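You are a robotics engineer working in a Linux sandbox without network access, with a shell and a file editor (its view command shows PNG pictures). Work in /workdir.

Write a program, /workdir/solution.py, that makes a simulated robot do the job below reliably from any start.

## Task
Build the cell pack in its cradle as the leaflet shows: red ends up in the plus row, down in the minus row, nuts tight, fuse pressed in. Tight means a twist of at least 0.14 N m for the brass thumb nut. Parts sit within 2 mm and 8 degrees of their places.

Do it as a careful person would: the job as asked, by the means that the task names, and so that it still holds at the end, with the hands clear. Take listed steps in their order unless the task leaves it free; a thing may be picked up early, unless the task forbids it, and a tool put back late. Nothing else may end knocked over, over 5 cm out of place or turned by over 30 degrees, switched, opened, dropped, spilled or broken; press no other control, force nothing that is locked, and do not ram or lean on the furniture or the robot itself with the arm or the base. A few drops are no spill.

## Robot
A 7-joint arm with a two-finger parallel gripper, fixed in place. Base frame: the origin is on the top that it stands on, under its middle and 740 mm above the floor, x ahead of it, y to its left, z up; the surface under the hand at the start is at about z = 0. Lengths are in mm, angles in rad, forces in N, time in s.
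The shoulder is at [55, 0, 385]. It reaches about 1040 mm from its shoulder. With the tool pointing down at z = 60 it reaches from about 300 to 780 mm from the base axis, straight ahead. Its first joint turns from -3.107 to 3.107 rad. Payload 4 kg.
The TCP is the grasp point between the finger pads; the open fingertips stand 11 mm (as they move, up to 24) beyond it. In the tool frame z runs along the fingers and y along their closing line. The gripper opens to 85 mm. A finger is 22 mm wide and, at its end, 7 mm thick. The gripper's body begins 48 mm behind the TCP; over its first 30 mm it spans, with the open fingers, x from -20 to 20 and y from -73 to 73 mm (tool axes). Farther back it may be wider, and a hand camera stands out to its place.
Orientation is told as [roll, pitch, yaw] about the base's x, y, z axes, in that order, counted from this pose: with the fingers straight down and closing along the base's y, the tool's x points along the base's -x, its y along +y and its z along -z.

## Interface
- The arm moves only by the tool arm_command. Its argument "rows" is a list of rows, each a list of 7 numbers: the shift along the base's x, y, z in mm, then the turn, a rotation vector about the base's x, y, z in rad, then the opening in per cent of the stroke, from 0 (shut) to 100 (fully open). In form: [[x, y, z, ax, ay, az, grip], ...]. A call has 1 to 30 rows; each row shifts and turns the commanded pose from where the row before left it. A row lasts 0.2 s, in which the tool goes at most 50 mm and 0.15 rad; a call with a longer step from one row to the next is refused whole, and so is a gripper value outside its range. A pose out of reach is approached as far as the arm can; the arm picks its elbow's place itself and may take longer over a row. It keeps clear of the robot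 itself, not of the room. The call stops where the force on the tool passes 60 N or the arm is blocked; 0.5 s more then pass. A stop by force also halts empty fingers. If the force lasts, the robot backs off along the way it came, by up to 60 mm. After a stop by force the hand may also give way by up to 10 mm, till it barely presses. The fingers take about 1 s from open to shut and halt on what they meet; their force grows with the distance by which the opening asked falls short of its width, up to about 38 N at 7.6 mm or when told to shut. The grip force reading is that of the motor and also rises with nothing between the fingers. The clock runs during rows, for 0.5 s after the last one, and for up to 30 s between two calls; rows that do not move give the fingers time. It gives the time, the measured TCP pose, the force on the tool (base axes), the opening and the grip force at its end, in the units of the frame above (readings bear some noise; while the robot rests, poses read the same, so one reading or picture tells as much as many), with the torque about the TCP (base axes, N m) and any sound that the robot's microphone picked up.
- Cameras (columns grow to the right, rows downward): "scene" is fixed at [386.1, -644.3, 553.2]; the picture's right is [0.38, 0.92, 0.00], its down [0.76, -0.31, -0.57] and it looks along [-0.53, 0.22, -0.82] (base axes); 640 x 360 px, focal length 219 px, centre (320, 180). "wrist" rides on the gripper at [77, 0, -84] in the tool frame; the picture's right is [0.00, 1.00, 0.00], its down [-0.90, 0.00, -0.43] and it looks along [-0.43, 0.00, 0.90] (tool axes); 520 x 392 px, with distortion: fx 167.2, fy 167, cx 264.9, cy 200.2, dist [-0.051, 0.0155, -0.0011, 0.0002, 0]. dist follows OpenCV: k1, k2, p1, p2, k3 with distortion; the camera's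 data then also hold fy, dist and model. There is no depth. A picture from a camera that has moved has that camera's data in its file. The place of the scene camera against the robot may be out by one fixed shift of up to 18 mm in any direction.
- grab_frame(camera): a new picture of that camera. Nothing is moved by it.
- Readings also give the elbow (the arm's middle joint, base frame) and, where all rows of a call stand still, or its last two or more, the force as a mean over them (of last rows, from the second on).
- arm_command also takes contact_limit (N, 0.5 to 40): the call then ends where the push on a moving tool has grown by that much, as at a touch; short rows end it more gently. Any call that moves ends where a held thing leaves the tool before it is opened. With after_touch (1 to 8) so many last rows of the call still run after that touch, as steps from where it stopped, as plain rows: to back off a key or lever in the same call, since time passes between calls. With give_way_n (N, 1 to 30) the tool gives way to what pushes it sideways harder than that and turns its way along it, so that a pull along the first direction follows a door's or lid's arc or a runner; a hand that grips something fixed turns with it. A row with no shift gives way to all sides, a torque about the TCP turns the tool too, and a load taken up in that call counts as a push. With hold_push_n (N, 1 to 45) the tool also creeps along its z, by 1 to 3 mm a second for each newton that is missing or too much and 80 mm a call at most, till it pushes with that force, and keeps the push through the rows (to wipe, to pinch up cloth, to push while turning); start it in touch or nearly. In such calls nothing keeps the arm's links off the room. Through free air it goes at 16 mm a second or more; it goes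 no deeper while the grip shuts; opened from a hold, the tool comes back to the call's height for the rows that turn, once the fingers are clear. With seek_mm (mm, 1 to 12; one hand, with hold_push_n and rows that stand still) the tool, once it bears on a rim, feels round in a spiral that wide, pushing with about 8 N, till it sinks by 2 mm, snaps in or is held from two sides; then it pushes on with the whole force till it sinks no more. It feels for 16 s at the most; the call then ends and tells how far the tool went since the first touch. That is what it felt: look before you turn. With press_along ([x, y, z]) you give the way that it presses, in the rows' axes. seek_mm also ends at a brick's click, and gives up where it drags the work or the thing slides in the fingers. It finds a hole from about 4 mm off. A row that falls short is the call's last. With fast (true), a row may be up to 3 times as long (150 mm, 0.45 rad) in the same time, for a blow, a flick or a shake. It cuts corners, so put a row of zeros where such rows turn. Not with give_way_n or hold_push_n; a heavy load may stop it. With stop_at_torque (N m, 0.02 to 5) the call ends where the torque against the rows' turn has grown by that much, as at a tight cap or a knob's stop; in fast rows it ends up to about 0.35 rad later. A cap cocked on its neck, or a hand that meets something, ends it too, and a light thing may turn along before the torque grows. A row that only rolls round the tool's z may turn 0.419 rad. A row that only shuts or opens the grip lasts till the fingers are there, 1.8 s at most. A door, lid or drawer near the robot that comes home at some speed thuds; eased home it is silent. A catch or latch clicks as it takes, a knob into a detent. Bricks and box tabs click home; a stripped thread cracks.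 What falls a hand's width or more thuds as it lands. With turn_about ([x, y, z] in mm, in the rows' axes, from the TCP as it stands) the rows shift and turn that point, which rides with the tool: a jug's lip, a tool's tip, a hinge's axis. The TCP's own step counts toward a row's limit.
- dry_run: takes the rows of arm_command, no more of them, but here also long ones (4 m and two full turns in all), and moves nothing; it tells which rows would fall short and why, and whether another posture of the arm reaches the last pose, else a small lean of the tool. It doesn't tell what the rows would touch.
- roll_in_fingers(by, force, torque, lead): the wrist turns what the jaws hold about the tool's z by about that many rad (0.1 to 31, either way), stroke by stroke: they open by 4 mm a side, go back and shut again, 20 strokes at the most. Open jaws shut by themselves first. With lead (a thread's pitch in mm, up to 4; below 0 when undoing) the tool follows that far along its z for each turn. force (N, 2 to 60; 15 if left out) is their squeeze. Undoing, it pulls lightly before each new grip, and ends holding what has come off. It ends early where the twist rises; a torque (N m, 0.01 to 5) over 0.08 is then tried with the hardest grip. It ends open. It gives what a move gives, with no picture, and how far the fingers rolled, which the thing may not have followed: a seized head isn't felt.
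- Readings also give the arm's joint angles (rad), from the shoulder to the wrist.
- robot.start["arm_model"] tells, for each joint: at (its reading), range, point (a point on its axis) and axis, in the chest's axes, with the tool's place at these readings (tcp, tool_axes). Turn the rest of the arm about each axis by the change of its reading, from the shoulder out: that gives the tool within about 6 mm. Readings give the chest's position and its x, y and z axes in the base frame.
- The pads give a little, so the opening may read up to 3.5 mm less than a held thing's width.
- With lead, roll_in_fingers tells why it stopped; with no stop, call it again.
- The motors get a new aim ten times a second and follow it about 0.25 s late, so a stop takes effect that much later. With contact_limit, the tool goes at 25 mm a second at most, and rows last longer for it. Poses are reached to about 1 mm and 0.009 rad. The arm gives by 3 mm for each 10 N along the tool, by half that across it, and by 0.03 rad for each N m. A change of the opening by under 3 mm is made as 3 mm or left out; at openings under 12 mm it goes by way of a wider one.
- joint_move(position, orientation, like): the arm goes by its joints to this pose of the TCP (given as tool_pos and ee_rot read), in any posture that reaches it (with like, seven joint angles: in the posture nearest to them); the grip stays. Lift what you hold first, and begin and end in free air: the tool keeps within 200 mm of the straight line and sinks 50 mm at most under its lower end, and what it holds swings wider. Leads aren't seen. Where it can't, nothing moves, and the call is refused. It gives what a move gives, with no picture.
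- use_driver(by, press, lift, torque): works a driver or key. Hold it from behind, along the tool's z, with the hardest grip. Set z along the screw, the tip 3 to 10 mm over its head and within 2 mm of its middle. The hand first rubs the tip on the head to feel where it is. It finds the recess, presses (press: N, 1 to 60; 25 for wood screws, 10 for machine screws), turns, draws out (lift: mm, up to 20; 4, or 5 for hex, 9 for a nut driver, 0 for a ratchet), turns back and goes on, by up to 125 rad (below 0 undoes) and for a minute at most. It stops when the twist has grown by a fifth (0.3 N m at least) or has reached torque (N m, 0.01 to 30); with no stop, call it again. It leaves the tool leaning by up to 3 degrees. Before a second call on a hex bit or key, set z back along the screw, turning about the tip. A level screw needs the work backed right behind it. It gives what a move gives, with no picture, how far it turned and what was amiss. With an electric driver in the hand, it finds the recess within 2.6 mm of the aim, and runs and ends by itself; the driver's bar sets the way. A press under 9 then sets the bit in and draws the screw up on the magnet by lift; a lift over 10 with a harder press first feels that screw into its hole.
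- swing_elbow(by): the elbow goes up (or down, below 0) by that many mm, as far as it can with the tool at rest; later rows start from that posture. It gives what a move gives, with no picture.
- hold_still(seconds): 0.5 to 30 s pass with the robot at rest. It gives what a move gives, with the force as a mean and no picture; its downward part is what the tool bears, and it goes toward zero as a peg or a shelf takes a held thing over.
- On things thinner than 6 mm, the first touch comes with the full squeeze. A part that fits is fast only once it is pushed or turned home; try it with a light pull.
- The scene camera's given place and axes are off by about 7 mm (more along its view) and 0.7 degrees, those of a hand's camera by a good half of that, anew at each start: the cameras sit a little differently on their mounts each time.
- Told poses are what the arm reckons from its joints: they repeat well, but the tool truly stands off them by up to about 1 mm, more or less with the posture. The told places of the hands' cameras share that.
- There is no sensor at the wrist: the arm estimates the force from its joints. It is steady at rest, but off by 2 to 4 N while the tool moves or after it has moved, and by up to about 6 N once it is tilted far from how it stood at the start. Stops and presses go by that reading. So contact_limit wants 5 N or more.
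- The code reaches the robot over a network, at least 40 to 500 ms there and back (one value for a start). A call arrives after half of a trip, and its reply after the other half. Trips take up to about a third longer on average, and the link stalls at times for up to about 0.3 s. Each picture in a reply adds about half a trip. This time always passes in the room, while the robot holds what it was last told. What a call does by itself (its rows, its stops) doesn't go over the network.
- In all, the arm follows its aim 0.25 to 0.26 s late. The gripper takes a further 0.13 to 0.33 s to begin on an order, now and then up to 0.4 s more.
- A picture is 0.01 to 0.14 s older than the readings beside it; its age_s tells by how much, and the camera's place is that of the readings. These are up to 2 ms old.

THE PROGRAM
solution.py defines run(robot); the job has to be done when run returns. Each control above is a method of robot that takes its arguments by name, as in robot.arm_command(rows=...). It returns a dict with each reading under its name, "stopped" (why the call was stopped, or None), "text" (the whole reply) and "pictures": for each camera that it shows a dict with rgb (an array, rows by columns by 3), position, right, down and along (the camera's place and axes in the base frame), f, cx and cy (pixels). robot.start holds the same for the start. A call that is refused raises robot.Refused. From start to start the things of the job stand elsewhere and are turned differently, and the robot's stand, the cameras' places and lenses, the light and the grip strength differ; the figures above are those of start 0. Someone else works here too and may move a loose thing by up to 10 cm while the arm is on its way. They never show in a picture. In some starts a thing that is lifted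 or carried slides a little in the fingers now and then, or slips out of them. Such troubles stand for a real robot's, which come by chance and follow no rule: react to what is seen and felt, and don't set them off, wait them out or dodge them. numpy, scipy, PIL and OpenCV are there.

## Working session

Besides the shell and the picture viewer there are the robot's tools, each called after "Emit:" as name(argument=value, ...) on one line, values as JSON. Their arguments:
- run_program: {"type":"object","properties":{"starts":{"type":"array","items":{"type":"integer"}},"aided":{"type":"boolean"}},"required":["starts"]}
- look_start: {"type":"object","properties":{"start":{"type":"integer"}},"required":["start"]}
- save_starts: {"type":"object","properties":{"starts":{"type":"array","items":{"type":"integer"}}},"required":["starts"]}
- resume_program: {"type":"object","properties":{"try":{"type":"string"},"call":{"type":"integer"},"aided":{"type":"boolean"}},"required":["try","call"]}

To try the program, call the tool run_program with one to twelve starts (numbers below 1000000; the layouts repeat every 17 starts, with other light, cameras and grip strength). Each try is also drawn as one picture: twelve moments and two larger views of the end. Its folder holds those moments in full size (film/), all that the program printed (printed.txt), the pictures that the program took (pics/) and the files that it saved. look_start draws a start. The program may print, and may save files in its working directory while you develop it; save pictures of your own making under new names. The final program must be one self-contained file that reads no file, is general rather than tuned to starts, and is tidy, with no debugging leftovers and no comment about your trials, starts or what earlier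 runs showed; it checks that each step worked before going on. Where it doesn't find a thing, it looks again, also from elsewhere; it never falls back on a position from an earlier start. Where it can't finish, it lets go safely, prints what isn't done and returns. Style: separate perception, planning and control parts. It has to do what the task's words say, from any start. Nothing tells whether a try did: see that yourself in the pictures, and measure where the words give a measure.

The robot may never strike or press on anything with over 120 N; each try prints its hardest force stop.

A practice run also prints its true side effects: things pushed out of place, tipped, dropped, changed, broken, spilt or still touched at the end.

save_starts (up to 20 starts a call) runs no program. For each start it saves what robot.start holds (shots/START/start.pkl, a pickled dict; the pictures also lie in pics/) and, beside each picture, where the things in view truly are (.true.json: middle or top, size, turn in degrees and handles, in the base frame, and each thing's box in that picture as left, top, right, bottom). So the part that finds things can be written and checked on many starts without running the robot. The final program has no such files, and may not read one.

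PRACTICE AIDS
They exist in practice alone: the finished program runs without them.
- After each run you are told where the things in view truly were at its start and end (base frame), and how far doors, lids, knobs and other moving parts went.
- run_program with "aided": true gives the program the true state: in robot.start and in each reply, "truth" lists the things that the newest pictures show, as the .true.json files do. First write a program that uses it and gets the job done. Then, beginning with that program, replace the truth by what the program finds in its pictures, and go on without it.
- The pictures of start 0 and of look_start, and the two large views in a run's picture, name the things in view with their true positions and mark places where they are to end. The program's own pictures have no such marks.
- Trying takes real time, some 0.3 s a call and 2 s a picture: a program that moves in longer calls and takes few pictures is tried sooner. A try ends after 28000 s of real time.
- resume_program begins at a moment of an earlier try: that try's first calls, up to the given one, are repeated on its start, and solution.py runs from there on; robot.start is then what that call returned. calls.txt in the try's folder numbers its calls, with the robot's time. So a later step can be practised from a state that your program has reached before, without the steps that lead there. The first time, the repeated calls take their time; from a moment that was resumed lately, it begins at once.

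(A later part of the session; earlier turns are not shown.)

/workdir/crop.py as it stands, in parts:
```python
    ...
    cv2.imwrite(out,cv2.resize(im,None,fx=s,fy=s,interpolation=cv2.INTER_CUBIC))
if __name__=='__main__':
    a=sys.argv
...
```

Emit:
run_program(starts=[2], aided=true)

```text
start 2: the program crashed; ended at 5 s after 3 calls; force stops 0; side effects: none; picture: runs/003_start2/film.png
truly, at the start (base frame, mm): pack cell middle [320.0, 132.0, 33.0], turned 178.0 degrees; pack cell middle [244.0, 251.0, 43.0], turned 0.0 degrees; pack cell middle [286.0, 209.0, 43.0], turned 0.0 degrees; pack cell middle [239.0, 290.0, 43.0], turned 77.0 degrees; pack cell middle [574.0, 209.0, 43.0], turned 0.0 degrees; pack cell middle [650.0, 280.0, 43.0], turned -71.0 degrees; pack cell middle [419.0, 183.0, 43.0], turned -33.0 degrees; pack cell middle [616.0, 251.0, 43.0], turned 0.0 degrees; spacer sleeve middle [321.0, 225.0, 32.0], turned 14.0 degrees; bus bar middle [240.0, 330.0, 25.0], turned 5.0 degrees; spacer sleeve middle [650.0, 193.0, 32.0], turned 151.0 degrees; bus bar middle [268.0, 434.0, 18.0], turned -27.0 degrees; cell grid middle [425.0, 375.0, 23.0], turned 3.0 degrees; protection board middle [605.0, 385.0, 23.0], turned -5.0 degrees; brass thumb nut middle [540.0, 329.0, 15.0], turned -85.0 degrees; brass thumb nut middle [645.0, 315.0, 15.0], turned 0.0 degrees
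truly, at the end (base frame, mm): pack cell middle [320.0, 132.0, 33.0], turned 178.0 degrees; pack cell middle [244.0, 251.0, 43.0], turned 0.0 degrees; pack cell middle [286.0, 209.0, 43.0], turned 0.0 degrees; pack cell middle [239.0, 290.0, 43.0], turned 77.0 degrees; pack cell middle [650.0, 280.0, 43.0], turned -71.0 degrees; pack cell middle [616.0, 251.0, 43.0], turned 0.0 degrees; spacer sleeve middle [321.0, 225.0, 32.0], turned 14.0 degrees; bus bar middle [240.0, 330.0, 25.0], turned 5.0 degrees; spacer sleeve middle [650.0, 193.0, 32.0], turned 151.0 degrees; bus bar middle [268.0, 434.0, 18.0], turned -27.0 degrees; cell grid middle [425.0, 375.0, 23.0], turned 3.0 degrees; protection board middle [605.0, 385.0, 23.0], turned -5.0 degrees; brass thumb nut middle [645.0, 315.0, 15.0], turned 0.0 degrees; blade fuse middle [805.0, 281.0, 3.0], turned -20.0 degrees; cell pack leaflet middle [430.0, 572.0, 133.0], turned 0.0 degrees; cell pack work board middle [430.0, 305.0, 13.0], turned 0.0 degrees
['Refused', '__class__', '__delattr__', '__dict__', '__dir__', '__doc__', '__eq__', '__firstlineno__', '__format__', '__ge__', '__getattr__', '__getattribute__', '__getstate__', '__gt__', '__hash__', '__init__', '__init_subclass__', '__le__', '__lt__', '__module__', '__ne__', '__new__', '__reduce__', '__reduce_ex__', '__repr__', '__setattr__', '__sizeof__', '__static_attributes__', '__str__', '__subclasshook__', '__weakref__', '_answer', '_n', 'start']
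go [430. 250. 330.] -> [430.9, 250.0, 330.4] [-0.002, -0.007, 1.569] None F [0.3, 0.3, -1.2] gap 85.3 0.0 t 3.2
clock: 3.2
tool_pos: [430.9, 250.0, 330.4]
ee_rot: [-0.002, -0.007, 1.569]
contact_force: [0.3, 0.3, -1.2]
wrist_torque: [0.17, 0.05, -0.08]
finger_gap: 85.3
grip_force: 0.0
joint angles: [-0.068, 1.257, -1.969, 1.592, 1.227, 1.936, 3.061]
elbow: [456.1, -40.9, 520.1]
joints allow a turn about the tool's z of: [6.283, 0.0]
chest position: [-0.1, 0.1, 384.9]
chest axes: [[1.0, 0.0, 0.0], [0.0, 1.0, 0.0], [0.0, 0.0, 1.0]]
dict_keys(['stopped', 'text', 'clock', 'tool_pos', 'ee_rot', 'contact_force', 'wrist_torque', 'finger_gap', 'grip_force', 'joint angles', 'elbow', "joints allow a turn about the tool's z of", 'chest position', 'chest axes', 'truth', 'pictures']) dict_keys([])
go [430.  466.1 258.4] -> [429.2, 466.8, 258.3] [0.0, -0.449, 1.572] None F [-0.4, -0.7, 2.5] gap 85.3 0.0 t 5.3
Traceback (most recent call last):
  File "solution.py", line 35, in run
    a.cam_to(c,np.pi/2,0.9 if c[2]>250 else 1.0); a.look()
    ~~~~~~~~^^^^^^^^^^^^^^^^^^^^^^^^^^^^^^^^^^^^
  File "solution.py", line 29, in cam_to
    return s.go(np.array(c)-R@np.array([77,0,-84.]),R,hold=2)
           ~~~~^^^^^^^^^^^^^^^^^^^^^^^^^^^^^^^^^^^^^^^^^^^^^^
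  File "solution.py", line 15, in go
    d=p-s.p; w=Rot.from_matrix(R@s.R.T).as_rotvec()
        ^^^
  File "solution.py", line 9, in p
    def p(s): return np.array(s.last['tool_pos'],float)
                              ~~~~~~^^^^^^^^^^^^
KeyError: 'tool_pos'
```

```bash
cd /workdir; cat > lib0.py <<'E'
import numpy as np, math, time
from scipy.spatial.transform import Rotation as Rot
R0=np.diag([-1.,1,-1])
def rpy(r): return Rot.from_euler('xyz',r).as_matrix()@R0
def Rz(a): return Rot.from_euler('z',a).as_matrix()
def Ry(a): return Rot.from_euler('y',a).as_matrix()
def wrap(a): return (a+np.pi)%(2*np.pi)-np.pi
def az(p): return math.atan2(p[1],p[0]-55)
def yaw_of(R): return math.atan2(-R[0,1],R[1,1])
class Arm:
    def __init__(s,robot):
        s.r=robot; s.last=robot.start; s.grip=s.last['finger_gap']/85*100; s.grip=min(100,s.grip); s.verbose=True
    @property
    def p(s): return np.array(s.last['tool_pos'],float)
    @property
    def R(s): return rpy(s.last['ee_rot'])
    def say(s,tag=''):
        l=s.last
        if s.verbose: print(tag,l['tool_pos'],l['ee_rot'],l['stopped'],'F',l['contact_force'],'T',l['wrist_torque'],'gap',l['finger_gap'],l['grip_force'],'t',l['clock'],'q',np.round(l['joint angles'],2).tolist(),{k:v for k,v in l.items() if k not in('stopped', 'text', 'clock', 'tool_pos', 'ee_rot', 'contact_force', 'wrist_torque', 'finger_gap', 'grip_force', 'joint angles', 'elbow', 'chest position', 'chest axes', 'truth', 'pictures',"joints allow a turn about the tool's z of")})
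    def rows(s,rows,**kw):
        rows=[[float(x) for x in r] for r in rows]
        for i in range(0,len(rows),30):
            s.last=s.r.arm_command(rows=rows[i:i+30],**kw)
            if s.last['stopped']: break
        return s.last
    def go(s,p=None,R=None,grip=None,step=45,ast=0.14,hold=0,**kw):
        p=s.p if p is None else np.array(p,float); Rs=s.R; R=Rs if R is None else R
        if grip is not None: s.grip=grip
        d=p-s.p
        y0,y1=yaw_of(Rs),yaw_of(R); dy=wrap(y1-y0)
        q7=s.last['joint angles'][6]+dy-wrap(az(p)-az(s.p))
        if abs(q7)>3.14 and abs(dy)>0.1: dy-=np.sign(q7)*2*np.pi
        T0=Rz(-y0)@Rs; T1=Rz(-y1)@R; w=Rot.from_matrix(T1@T0.T).as_rotvec()
        n=max(1,math.ceil(np.linalg.norm(d)/step),math.ceil((np.linalg.norm(w)+abs(dy))/ast))
        Rk=[Rz(y0+dy*k/n)@Rot.from_rotvec(w*k/n).as_matrix()@T0 for k in range(n+1)]
        rows=[[*(d/n),*Rot.from_matrix(Rk[k+1]@Rk[k].T).as_rotvec(),s.grip] for k in range(n)]+[[0,0,0,0,0,0,s.grip]]*hold
        s.rows(rows,**kw); s.say('go %s ->'%np.round(p,1))
        return s.last
    def look(s,cam='wrist'):
        s.shot=s.r.grab_frame(camera=cam); return s.shot['pictures'][cam]
    def cam_to(s,c,yaw,tilt):
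        R=Rz(yaw)@Ry(-(tilt-0.4445))@R0
        return s.go(np.array(c)-R@np.array([77,0,-84.]),R,hold=2)
E
cat lib0.py > solution.py; cat >> solution.py <<'E'
def run(robot):
    a=Arm(robot); a.verbose=False
    r=a.go([430,250,330],rpy([0,0,np.pi/2])); a.say()
    for c in ([430,360,300],[300,420,290],[430,420,290],[560,420,290],[300,380,220],[430,380,220],[560,380,220]):
        a.cam_to(c,np.pi/2,0.9 if c[2]>250 else 1.0); a.look()
    print(a.shot['text'],a.shot.keys()); a.say()
    a.go([430,250,260],rpy([0,0,np.pi/2]))
    for c in ([430,200,220],[425,330,200],[605,330,200],[250,330,200],[700,200,200]):
        a.cam_to(c,np.pi/2,0.4445); a.look(); a.say()
E
```

```text
(no output)
```

Emit:
run_program(starts=[2], aided=true)

```text
start 2: the program ran to its end; ended at 34 s after 27 calls; force stops 0; side effects: none; picture: runs/004_start2/film.png
truly, at the start (base frame, mm): pack cell middle [320.0, 132.0, 33.0], turned 178.0 degrees; pack cell middle [244.0, 251.0, 43.0], turned 0.0 degrees; pack cell middle [286.0, 209.0, 43.0], turned 0.0 degrees; pack cell middle [239.0, 290.0, 43.0], turned 77.0 degrees; pack cell middle [574.0, 209.0, 43.0], turned 0.0 degrees; pack cell middle [650.0, 280.0, 43.0], turned -71.0 degrees; pack cell middle [419.0, 183.0, 43.0], turned -33.0 degrees; pack cell middle [616.0, 251.0, 43.0], turned 0.0 degrees; spacer sleeve middle [321.0, 225.0, 32.0], turned 14.0 degrees; bus bar middle [240.0, 330.0, 25.0], turned 5.0 degrees; spacer sleeve middle [650.0, 193.0, 32.0], turned 151.0 degrees; bus bar middle [268.0, 434.0, 18.0], turned -27.0 degrees; cell grid middle [425.0, 375.0, 23.0], turned 3.0 degrees; protection board middle [605.0, 385.0, 23.0], turned -5.0 degrees; brass thumb nut middle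 [540.0, 329.0, 15.0], turned -85.0 degrees; brass thumb nut middle [645.0, 315.0, 15.0], turned 0.0 degrees
truly, at the end (base frame, mm): pack cell middle [320.0, 132.0, 33.0], turned 178.0 degrees; pack cell middle [244.0, 251.0, 43.0], turned 0.0 degrees; pack cell middle [286.0, 209.0, 43.0], turned 0.0 degrees; pack cell middle [239.0, 290.0, 43.0], turned 77.0 degrees; pack cell middle [574.0, 209.0, 43.0], turned 0.0 degrees; pack cell middle [650.0, 280.0, 43.0], turned -71.0 degrees; pack cell middle [419.0, 183.0, 43.0], turned -33.0 degrees; pack cell middle [616.0, 251.0, 43.0], turned 0.0 degrees; spacer sleeve middle [321.0, 225.0, 32.0], turned 14.0 degrees; bus bar middle [240.0, 330.0, 25.0], turned 5.0 degrees; spacer sleeve middle [650.0, 193.0, 32.0], turned 151.0 degrees; bus bar middle [268.0, 434.0, 18.0], turned -27.0 degrees; cell grid middle [425.0, 375.0, 23.0], turned 3.0 degrees; protection board middle [605.0, 385.0, 23.0], turned -5.0 degrees; brass thumb nut middle [540.0, 329.0, 15.0], turned -85.0 degrees; brass thumb nut middle [645.0, 315.0, 15.0], turned 0.0 degrees
taken dict_keys(['stopped', 'text', 'taken', 'truth', 'pictures'])
```

```bash
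cd /workdir; ls runs/004_start2 runs/004_start2/pics; cat runs/004_start2/calls.txt | cut -c1-150 | head -8; cat > mont.py <<'E'
import sys,cv2,glob,numpy as np
def mont(files,out,cols=2,s=1.0,box=None,label=True):
    ims=[]
    for f in files:
        im=cv2.imread(f) if isinstance(f,str) else f
        if box: im=im[box[1]:box[3],box[0]:box[2]]
        im=cv2.resize(im,None,fx=s,fy=s,interpolation=cv2.INTER_CUBIC if s>=1 else cv2.INTER_AREA)
        if label and isinstance(f,str): cv2.putText(im,f.split('/')[-1][:-4],(3,14),0,.45,(0,255,255),1)
        ims.append(im)
    h=max(i.shape[0] for i in ims); w=max(i.shape[1] for i in ims)
    ims=[cv2.copyMakeBorder(i,0,h-i.shape[0],0,w-i.shape[1],0) for i in ims]
    while len(ims)%cols: ims.append(ims[0]*0)
    cv2.imwrite(out,np.vstack([np.hstack(ims[i:i+cols]) for i in range(0,len(ims),cols)]))
if __name__=='__main__':
    import argparse
    p=argparse.ArgumentParser(); p.add_argument('f',nargs='+'); p.add_argument('-o',default='v/a.png'); p.add_argument('-c',type=int,default=2); p.add_argument('-s',type=float,default=1); p.add_argument('-b',type=int,nargs=4)
    a=p.parse_args(); mont(a.f,a.o,a.c,a.s,a.b)
E
python3 mont.py $(ls runs/004_start2/pics/*wrist.png | sed -n 2,8p) -c 3 -s 1.2 -b 0 0 520 300
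```

```text
runs/004_start2:
calls.txt
film
film.png
pics
printed.txt
solution.py

runs/004_start2/pics:
000_scene.json
000_scene.png
000_wrist.json
000_wrist.png
005_wrist.json
005_wrist.png
008_wrist.json
008_wrist.png
010_wrist.json
010_wrist.png
012_wrist.json
012_wrist.png
015_wrist.json
015_wrist.png
017_wrist.json
017_wrist.png
019_wrist.json
019_wrist.png
023_wrist.json
023_wrist.png
025_wrist.json
025_wrist.png
028_wrist.json
028_wrist.png
030_wrist.json
030_wrist.png
033_wrist.json
033_wrist.png
1 6.5 s arm_command
2 7.9 s arm_command
3 10.1 s arm_command
4 10.1 s grab_frame
5 11.9 s arm_command
6 11.9 s grab_frame
7 13.5 s arm_command
8 13.6 s grab_frame
```

View /workdir/v/a.png

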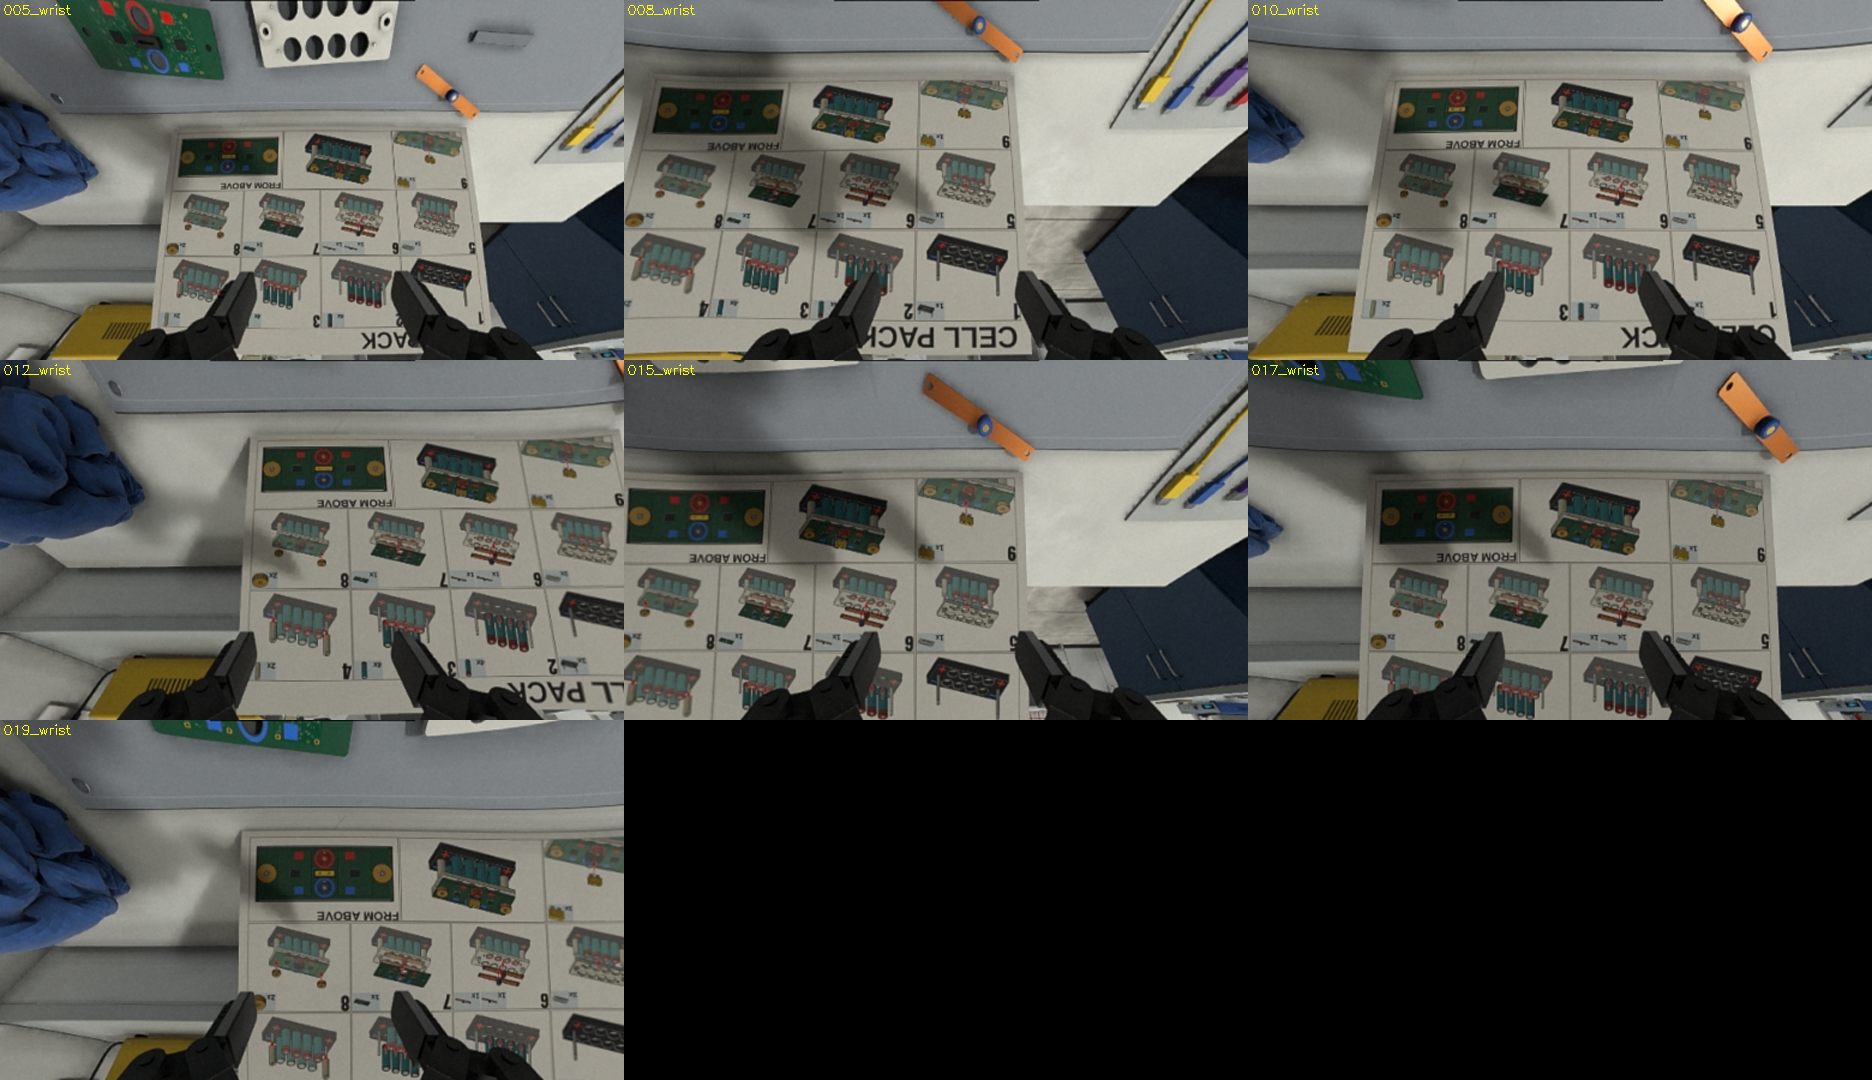

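```bash
cd /workdir; tail -7 runs/004_start2/printed.txt | cut -c1-260; python3 mont.py $(ls runs/004_start2/pics/*wrist.png | sed -n '9,11p;13p') -c 2 -s 2.2 -b 60 0 480 280
```

```text
taken dict_keys(['stopped', 'text', 'taken', 'truth', 'pictures'])
```

View /workdir/v/a.png

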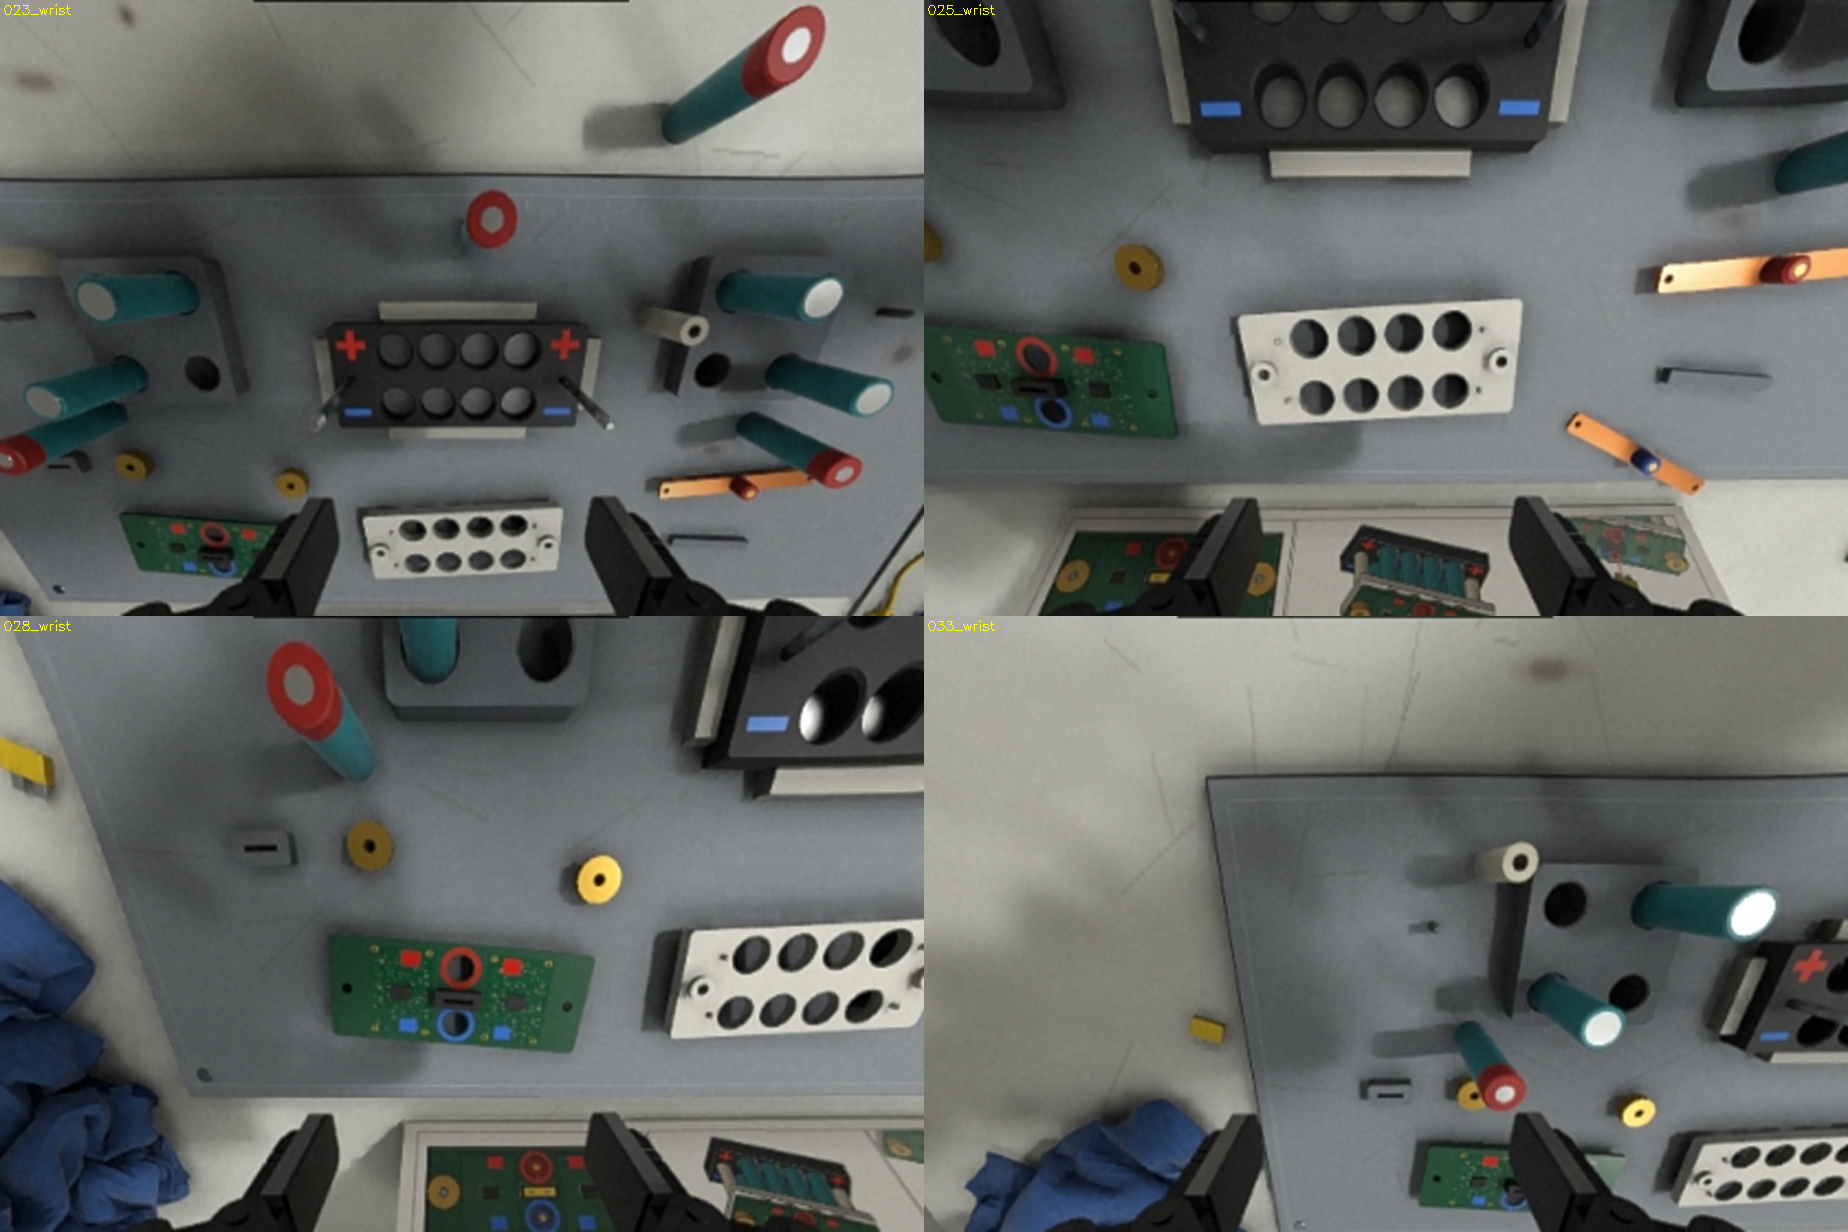

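```bash
cd /workdir; cat lib0.py > solution.py; cat >> solution.py <<'E'
import pickle,json
def run(robot):
    a=Arm(robot); a.verbose=False
    T={}
    def look():
        a.look()
        for t in a.shot['truth']['things'] if isinstance(a.shot['truth'],dict) else a.shot['truth']:
            T[(t['name'],tuple(t['centre']))]=t
    r=a.go([430,250,330],rpy([0,0,np.pi/2]),grip=100)
    # leaflet: foot at y~476, z=0 ; leaning back
    for z,y in ((215,520),(140,490),(75,470)):
        for x in (280,380,480,580):
            R=Rz(np.pi/2)@Ry(-0.6)@R0
            a.go([x,y-40,z+20],R,hold=2); look()
    a.go([430,330,200],rpy([0,0,np.pi/2]))
    def around(c,h,yaws,d=60):
        for yw in yaws:
            a.go([a.p[0],a.p[1],max(a.p[2],130)])
            p=np.array([c[0]+(77-d)*math.cos(yw),c[1]+(77-d)*math.sin(yw),h])
            a.go([p[0],p[1],max(h,130)],rpy([0,0,yw])); a.go(p,hold=2); look()
    around((425,375),55,[np.pi/2,np.pi,-np.pi/2],35)
    around((605,385),55,[np.pi/2,np.pi,-np.pi/2],35)
    around((268,434),50,[np.pi/2,np.pi],35)
    around((430,255),115,[np.pi/2,np.pi,-np.pi/2],35)
    a.go([600,300,150]); a.go([740,281,150]); a.go([750,281,40],hold=2); look(); a.verbose=True; a.say()
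    a.go([700,315,60],hold=2); look()
    for k in sorted(T):
        if k[0] not in('pack cell','spacer sleeve'): print(T[k])
E
```

```text
(no output)
```

Emit:
run_program(starts=[2], aided=true)

```text
start 2: the program ran to its end; ended at 100 s after 77 calls; force stops 0; side effects: none; picture: runs/005_start2/film.png
truly, at the start (base frame, mm): pack cell middle [320.0, 132.0, 33.0], turned 178.0 degrees; pack cell middle [244.0, 251.0, 43.0], turned 0.0 degrees; pack cell middle [286.0, 209.0, 43.0], turned 0.0 degrees; pack cell middle [239.0, 290.0, 43.0], turned 77.0 degrees; pack cell middle [574.0, 209.0, 43.0], turned 0.0 degrees; pack cell middle [650.0, 280.0, 43.0], turned -71.0 degrees; pack cell middle [419.0, 183.0, 43.0], turned -33.0 degrees; pack cell middle [616.0, 251.0, 43.0], turned 0.0 degrees; spacer sleeve middle [321.0, 225.0, 32.0], turned 14.0 degrees; bus bar middle [240.0, 330.0, 25.0], turned 5.0 degrees; spacer sleeve middle [650.0, 193.0, 32.0], turned 151.0 degrees; bus bar middle [268.0, 434.0, 18.0], turned -27.0 degrees; cell grid middle [425.0, 375.0, 23.0], turned 3.0 degrees; protection board middle [605.0, 385.0, 23.0], turned -5.0 degrees; brass thumb nut middle [540.0, 329.0, 15.0], turned -85.0 degrees; brass thumb nut middle [645.0, 315.0, 15.0], turned 0.0 degrees
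truly, at the end (base frame, mm): pack cell middle [320.0, 132.0, 33.0], turned 178.0 degrees; pack cell middle [244.0, 251.0, 43.0], turned 0.0 degrees; pack cell middle [286.0, 209.0, 43.0], turned 0.0 degrees; pack cell middle [239.0, 290.0, 43.0], turned 77.0 degrees; pack cell middle [574.0, 209.0, 43.0], turned 0.0 degrees; pack cell middle [650.0, 280.0, 43.0], turned -71.0 degrees; pack cell middle [419.0, 183.0, 43.0], turned -33.0 degrees; pack cell middle [616.0, 251.0, 43.0], turned 0.0 degrees; spacer sleeve middle [321.0, 225.0, 32.0], turned 14.0 degrees; bus bar middle [240.0, 330.0, 25.0], turned 5.0 degrees; spacer sleeve middle [650.0, 193.0, 32.0], turned 151.0 degrees; bus bar middle [268.0, 434.0, 18.0], turned -27.0 degrees; cell grid middle [425.0, 375.0, 23.0], turned 3.0 degrees; protection board middle [605.0, 385.0, 23.0], turned -5.0 degrees; brass thumb nut middle [540.0, 329.0, 15.0], turned -85.0 degrees; brass thumb nut middle [645.0, 315.0, 15.0], turned 0.0 degrees
 [741.4, 280.6, 88.9] [0.007, 0.0, -1.569] None F [0.1, -0.1, -1.5] T [0.14, 0.05, 0.01] gap 85.3 0.1 t 98.0 q [0.39, 1.54, 0.05, 0.04, -0.05, 1.56, 1.18] {'out of reach, approached as far as the arm can': 'row 2 (row 2: joint 4 at its end (1 is at the shoulder); short by 13.0 mm and 0.0 rad)'}
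go [700. 315.  60.] -> [699.7, 315.0, 60.0] [0.003, 0.002, -1.569] None F [-0.6, -0.2, -1.2] T [0.24, -0.1, 0.07] gap 85.3 0.1 t 99.8 q [0.47, 1.38, 0.04, 0.51, -0.04, 1.25, 1.13] {'mean force': [-0.74, 0.35, -1.69]}
{'name': 'brass thumb nut', 'centre': [540.0, 329.0, 15.0], 'size': [20.0, 20.0, 10.0], 'yaw': -85.0, 'tilt': 0, 'foot_top_z': [10.0, 20.0]}
{'name': 'brass thumb nut', 'centre': [645.0, 315.0, 15.0], 'size': [20.0, 20.0, 10.0], 'yaw': 0.0, 'tilt': 0, 'foot_top_z': [10.0, 20.0]}
{'name': 'bus bar', 'centre': [240.0, 330.0, 25.0], 'size': [106.0, 12.0, 15.0], 'yaw': 5.0, 'tilt': 0, 'foot_top_z': [17.0, 32.0]}
{'name': 'bus bar', 'centre': [268.0, 434.0, 18.0], 'size': [106.0, 12.0, 15.0], 'yaw': -27.0, 'tilt': 0, 'foot_top_z': [10.0, 25.0]}
{'name': 'cell grid', 'centre': [425.0, 375.0, 23.0], 'size': [134.0, 56.0, 12.0], 'yaw': 3.0, 'tilt': 0, 'foot_top_z': [17.0, 29.0]}
{'name': 'protection board', 'centre': [605.0, 385.0, 23.0], 'size': [134.0, 54.0, 11.0], 'yaw': -5.0, 'tilt': 0, 'foot_top_z': [17.0, 28.0]}
```

```bash
cd /workdir; ls runs/005_start2/pics/*wrist.png | wc -l; python3 - <<'E'
import glob,cv2
from mont import mont
f=sorted(glob.glob('runs/005_start2/pics/*wrist.png'))[1:]
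mont([cv2.imread(x)[:290,110:420][::-1,::-1].copy() for x in [f[i] for i in (0,2,4,6,8,10)]],'v/a.png',3,2.0)
mont([cv2.imread(x)[:280,100:430] for x in f[12:21]],'v/b.png',3,1.8)
E
```

```text
26
```

View /workdir/v/a.png

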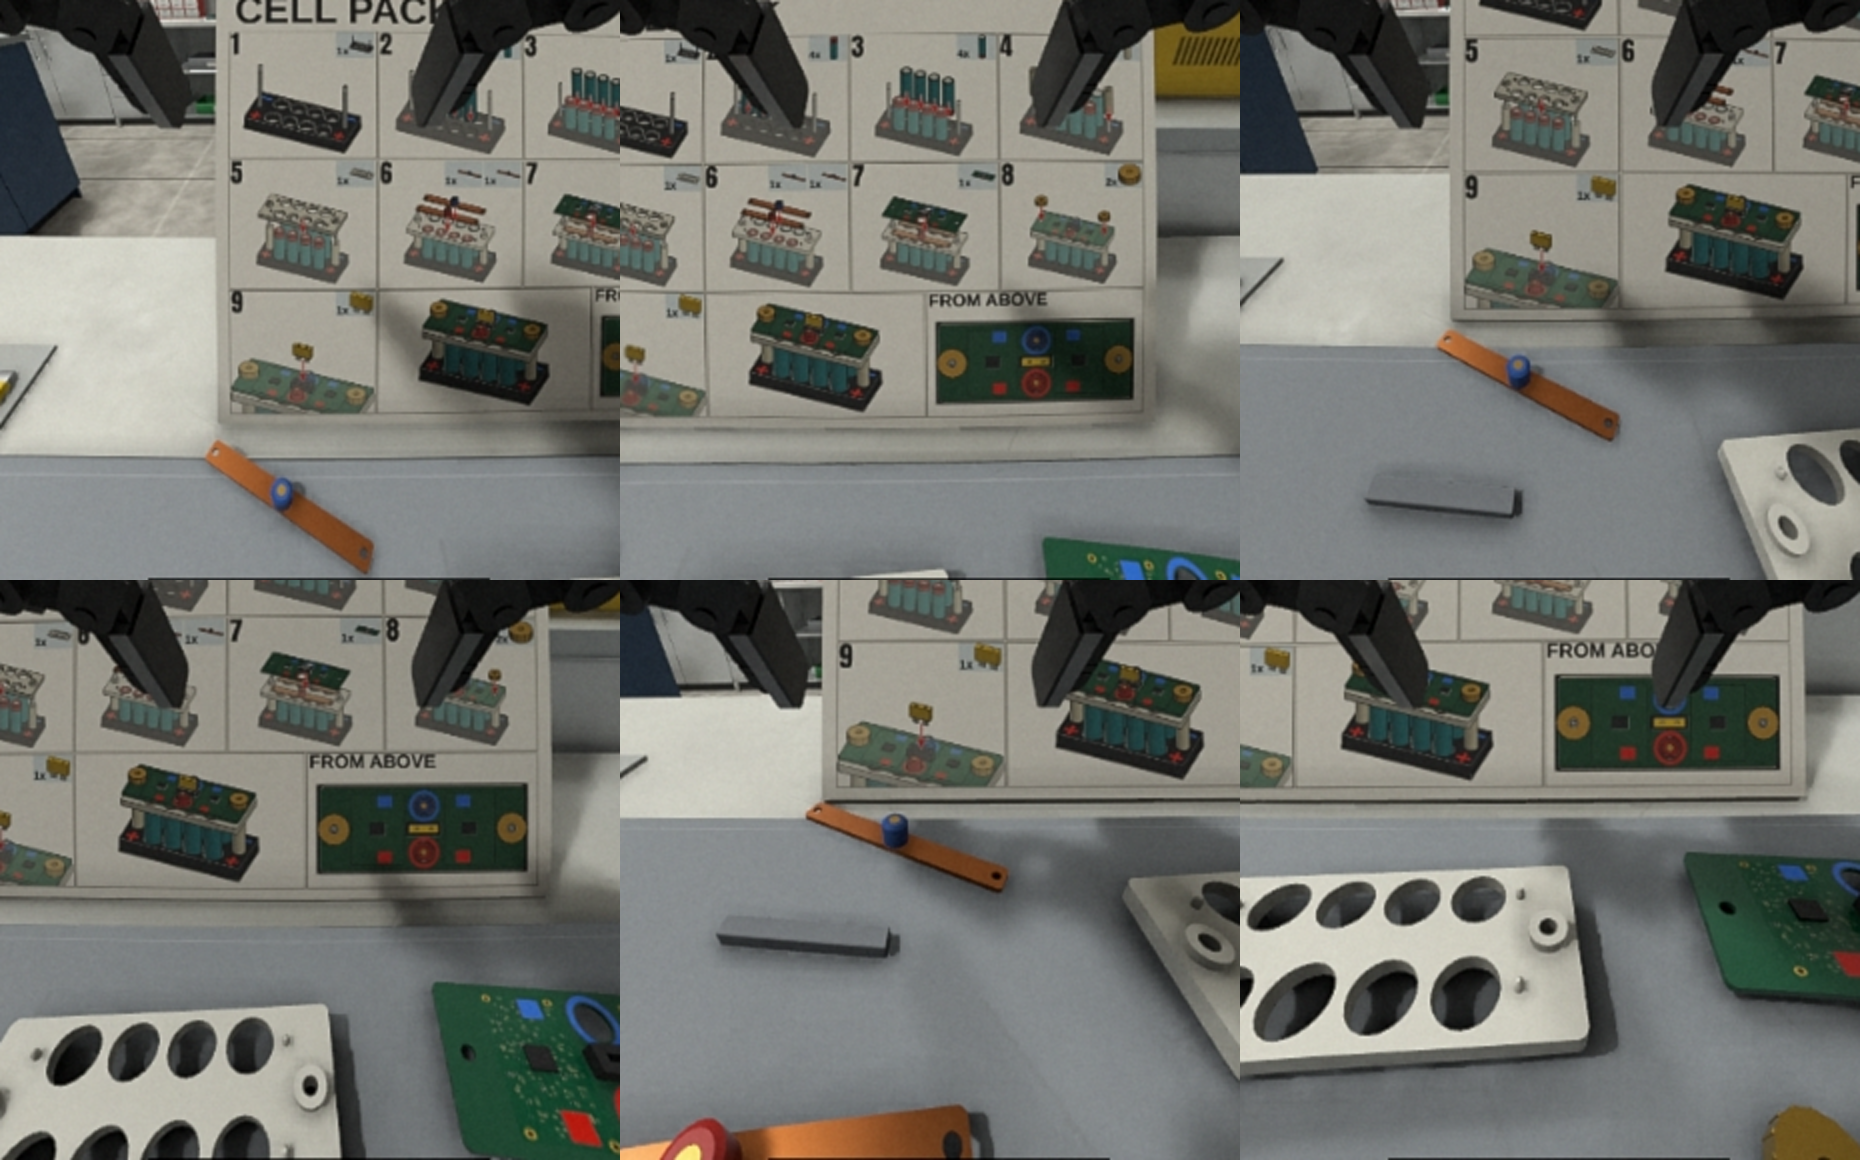

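View /workdir/v/b.png

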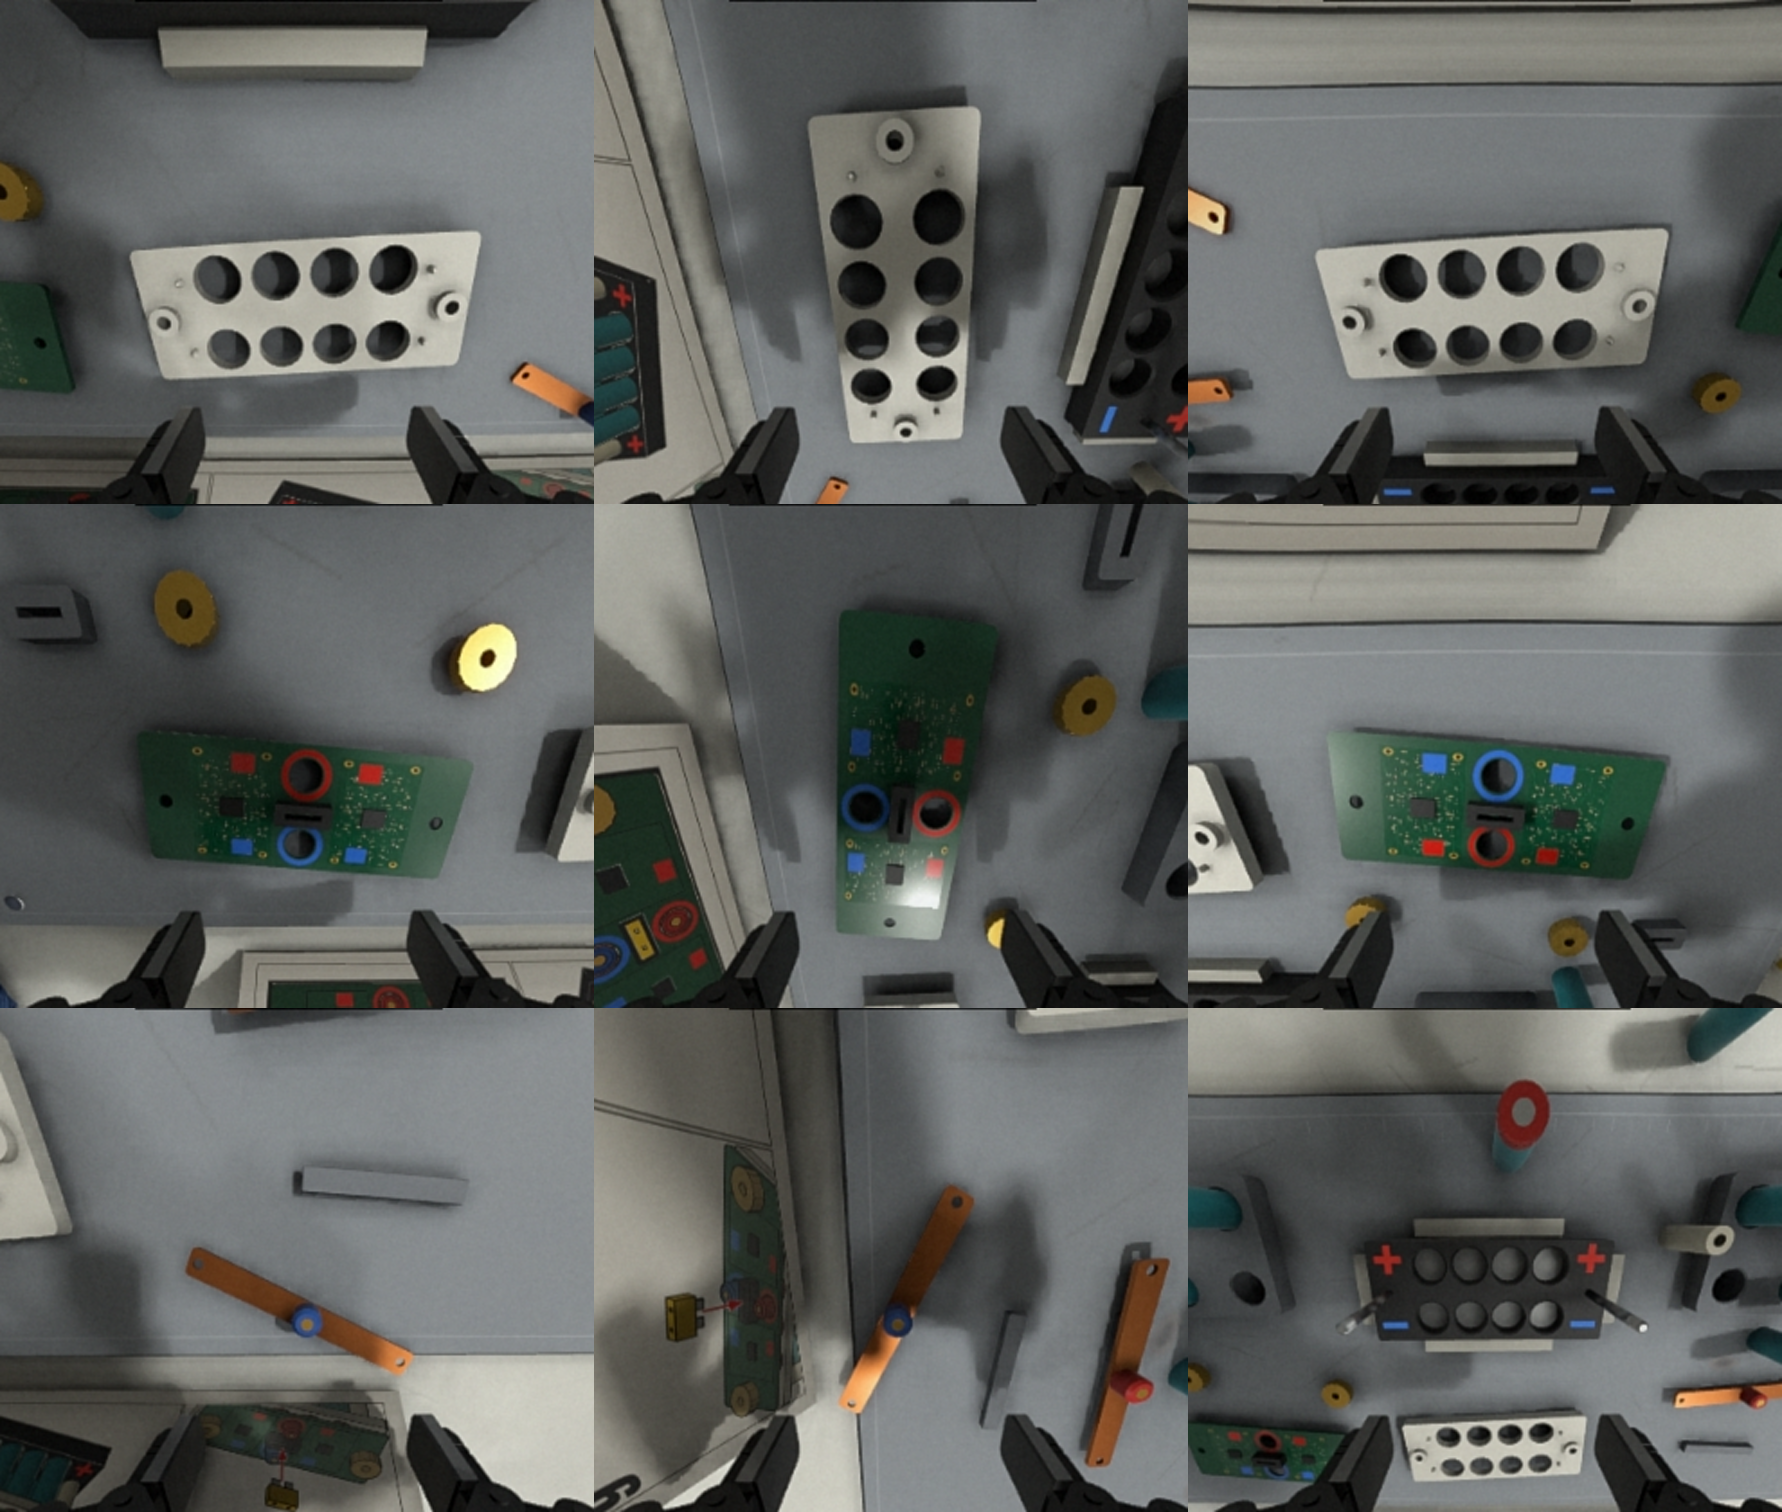

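```bash
cd /workdir; python3 - <<'E'
import glob,cv2
from mont import mont
f=sorted(glob.glob('runs/005_start2/pics/*wrist.png'))[1:]
print([x[-13:-10] for x in f])
mont([cv2.imread(f[21])[20:250,170:360],cv2.imread(f[22])[40:240,130:400]]+[cv2.resize(cv2.imread(f[23])[140:300,180:360],None,fx=1.4,fy=1.4,interpolation=cv2.INTER_CUBIC)],'v/a.png',3,2.4)
E
cat runs/005_start2/pics/000_wrist.json; python3 -c "
import importlib
for m in 'torch numba sklearn skimage matplotlib mujoco'.split():
    print(m, importlib.util.find_spec(m) is not None)" 2>&1 | tail -6; which gcc
```

```text
['005', '008', '010', '012', '015', '017', '019', '021', '024', '026', '028', '030', '036', '041', '046', '051', '056', '061', '066', '071', '076', '081', '085', '090', '093']
{"position": [390.5, 276.5, 419.5], "right": [0.0011, 1.0, 0.0007], "down": [0.903, -0.0013, 0.4298], "along": [0.4298, 0.0001, -0.903], "f": 167.2, "cx": 264.9, "cy": 200.2, "fy": 167.0, "dist": [-0.051, 0.0155, -0.0011, 0.0002, 0], "model": "radial", "age_s": 0.032}Traceback (most recent call last):
  File "<string>", line 4, in <module>
    print(m, importlib.util.find_spec(m) is not None)
             ^^^^^^^^^^^^^^
AttributeError: module 'importlib' has no attribute 'util'which: no gcc in (/usr/local/sbin:/usr/local/bin:/usr/sbin:/usr/bin:/sbin:/bin)
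```

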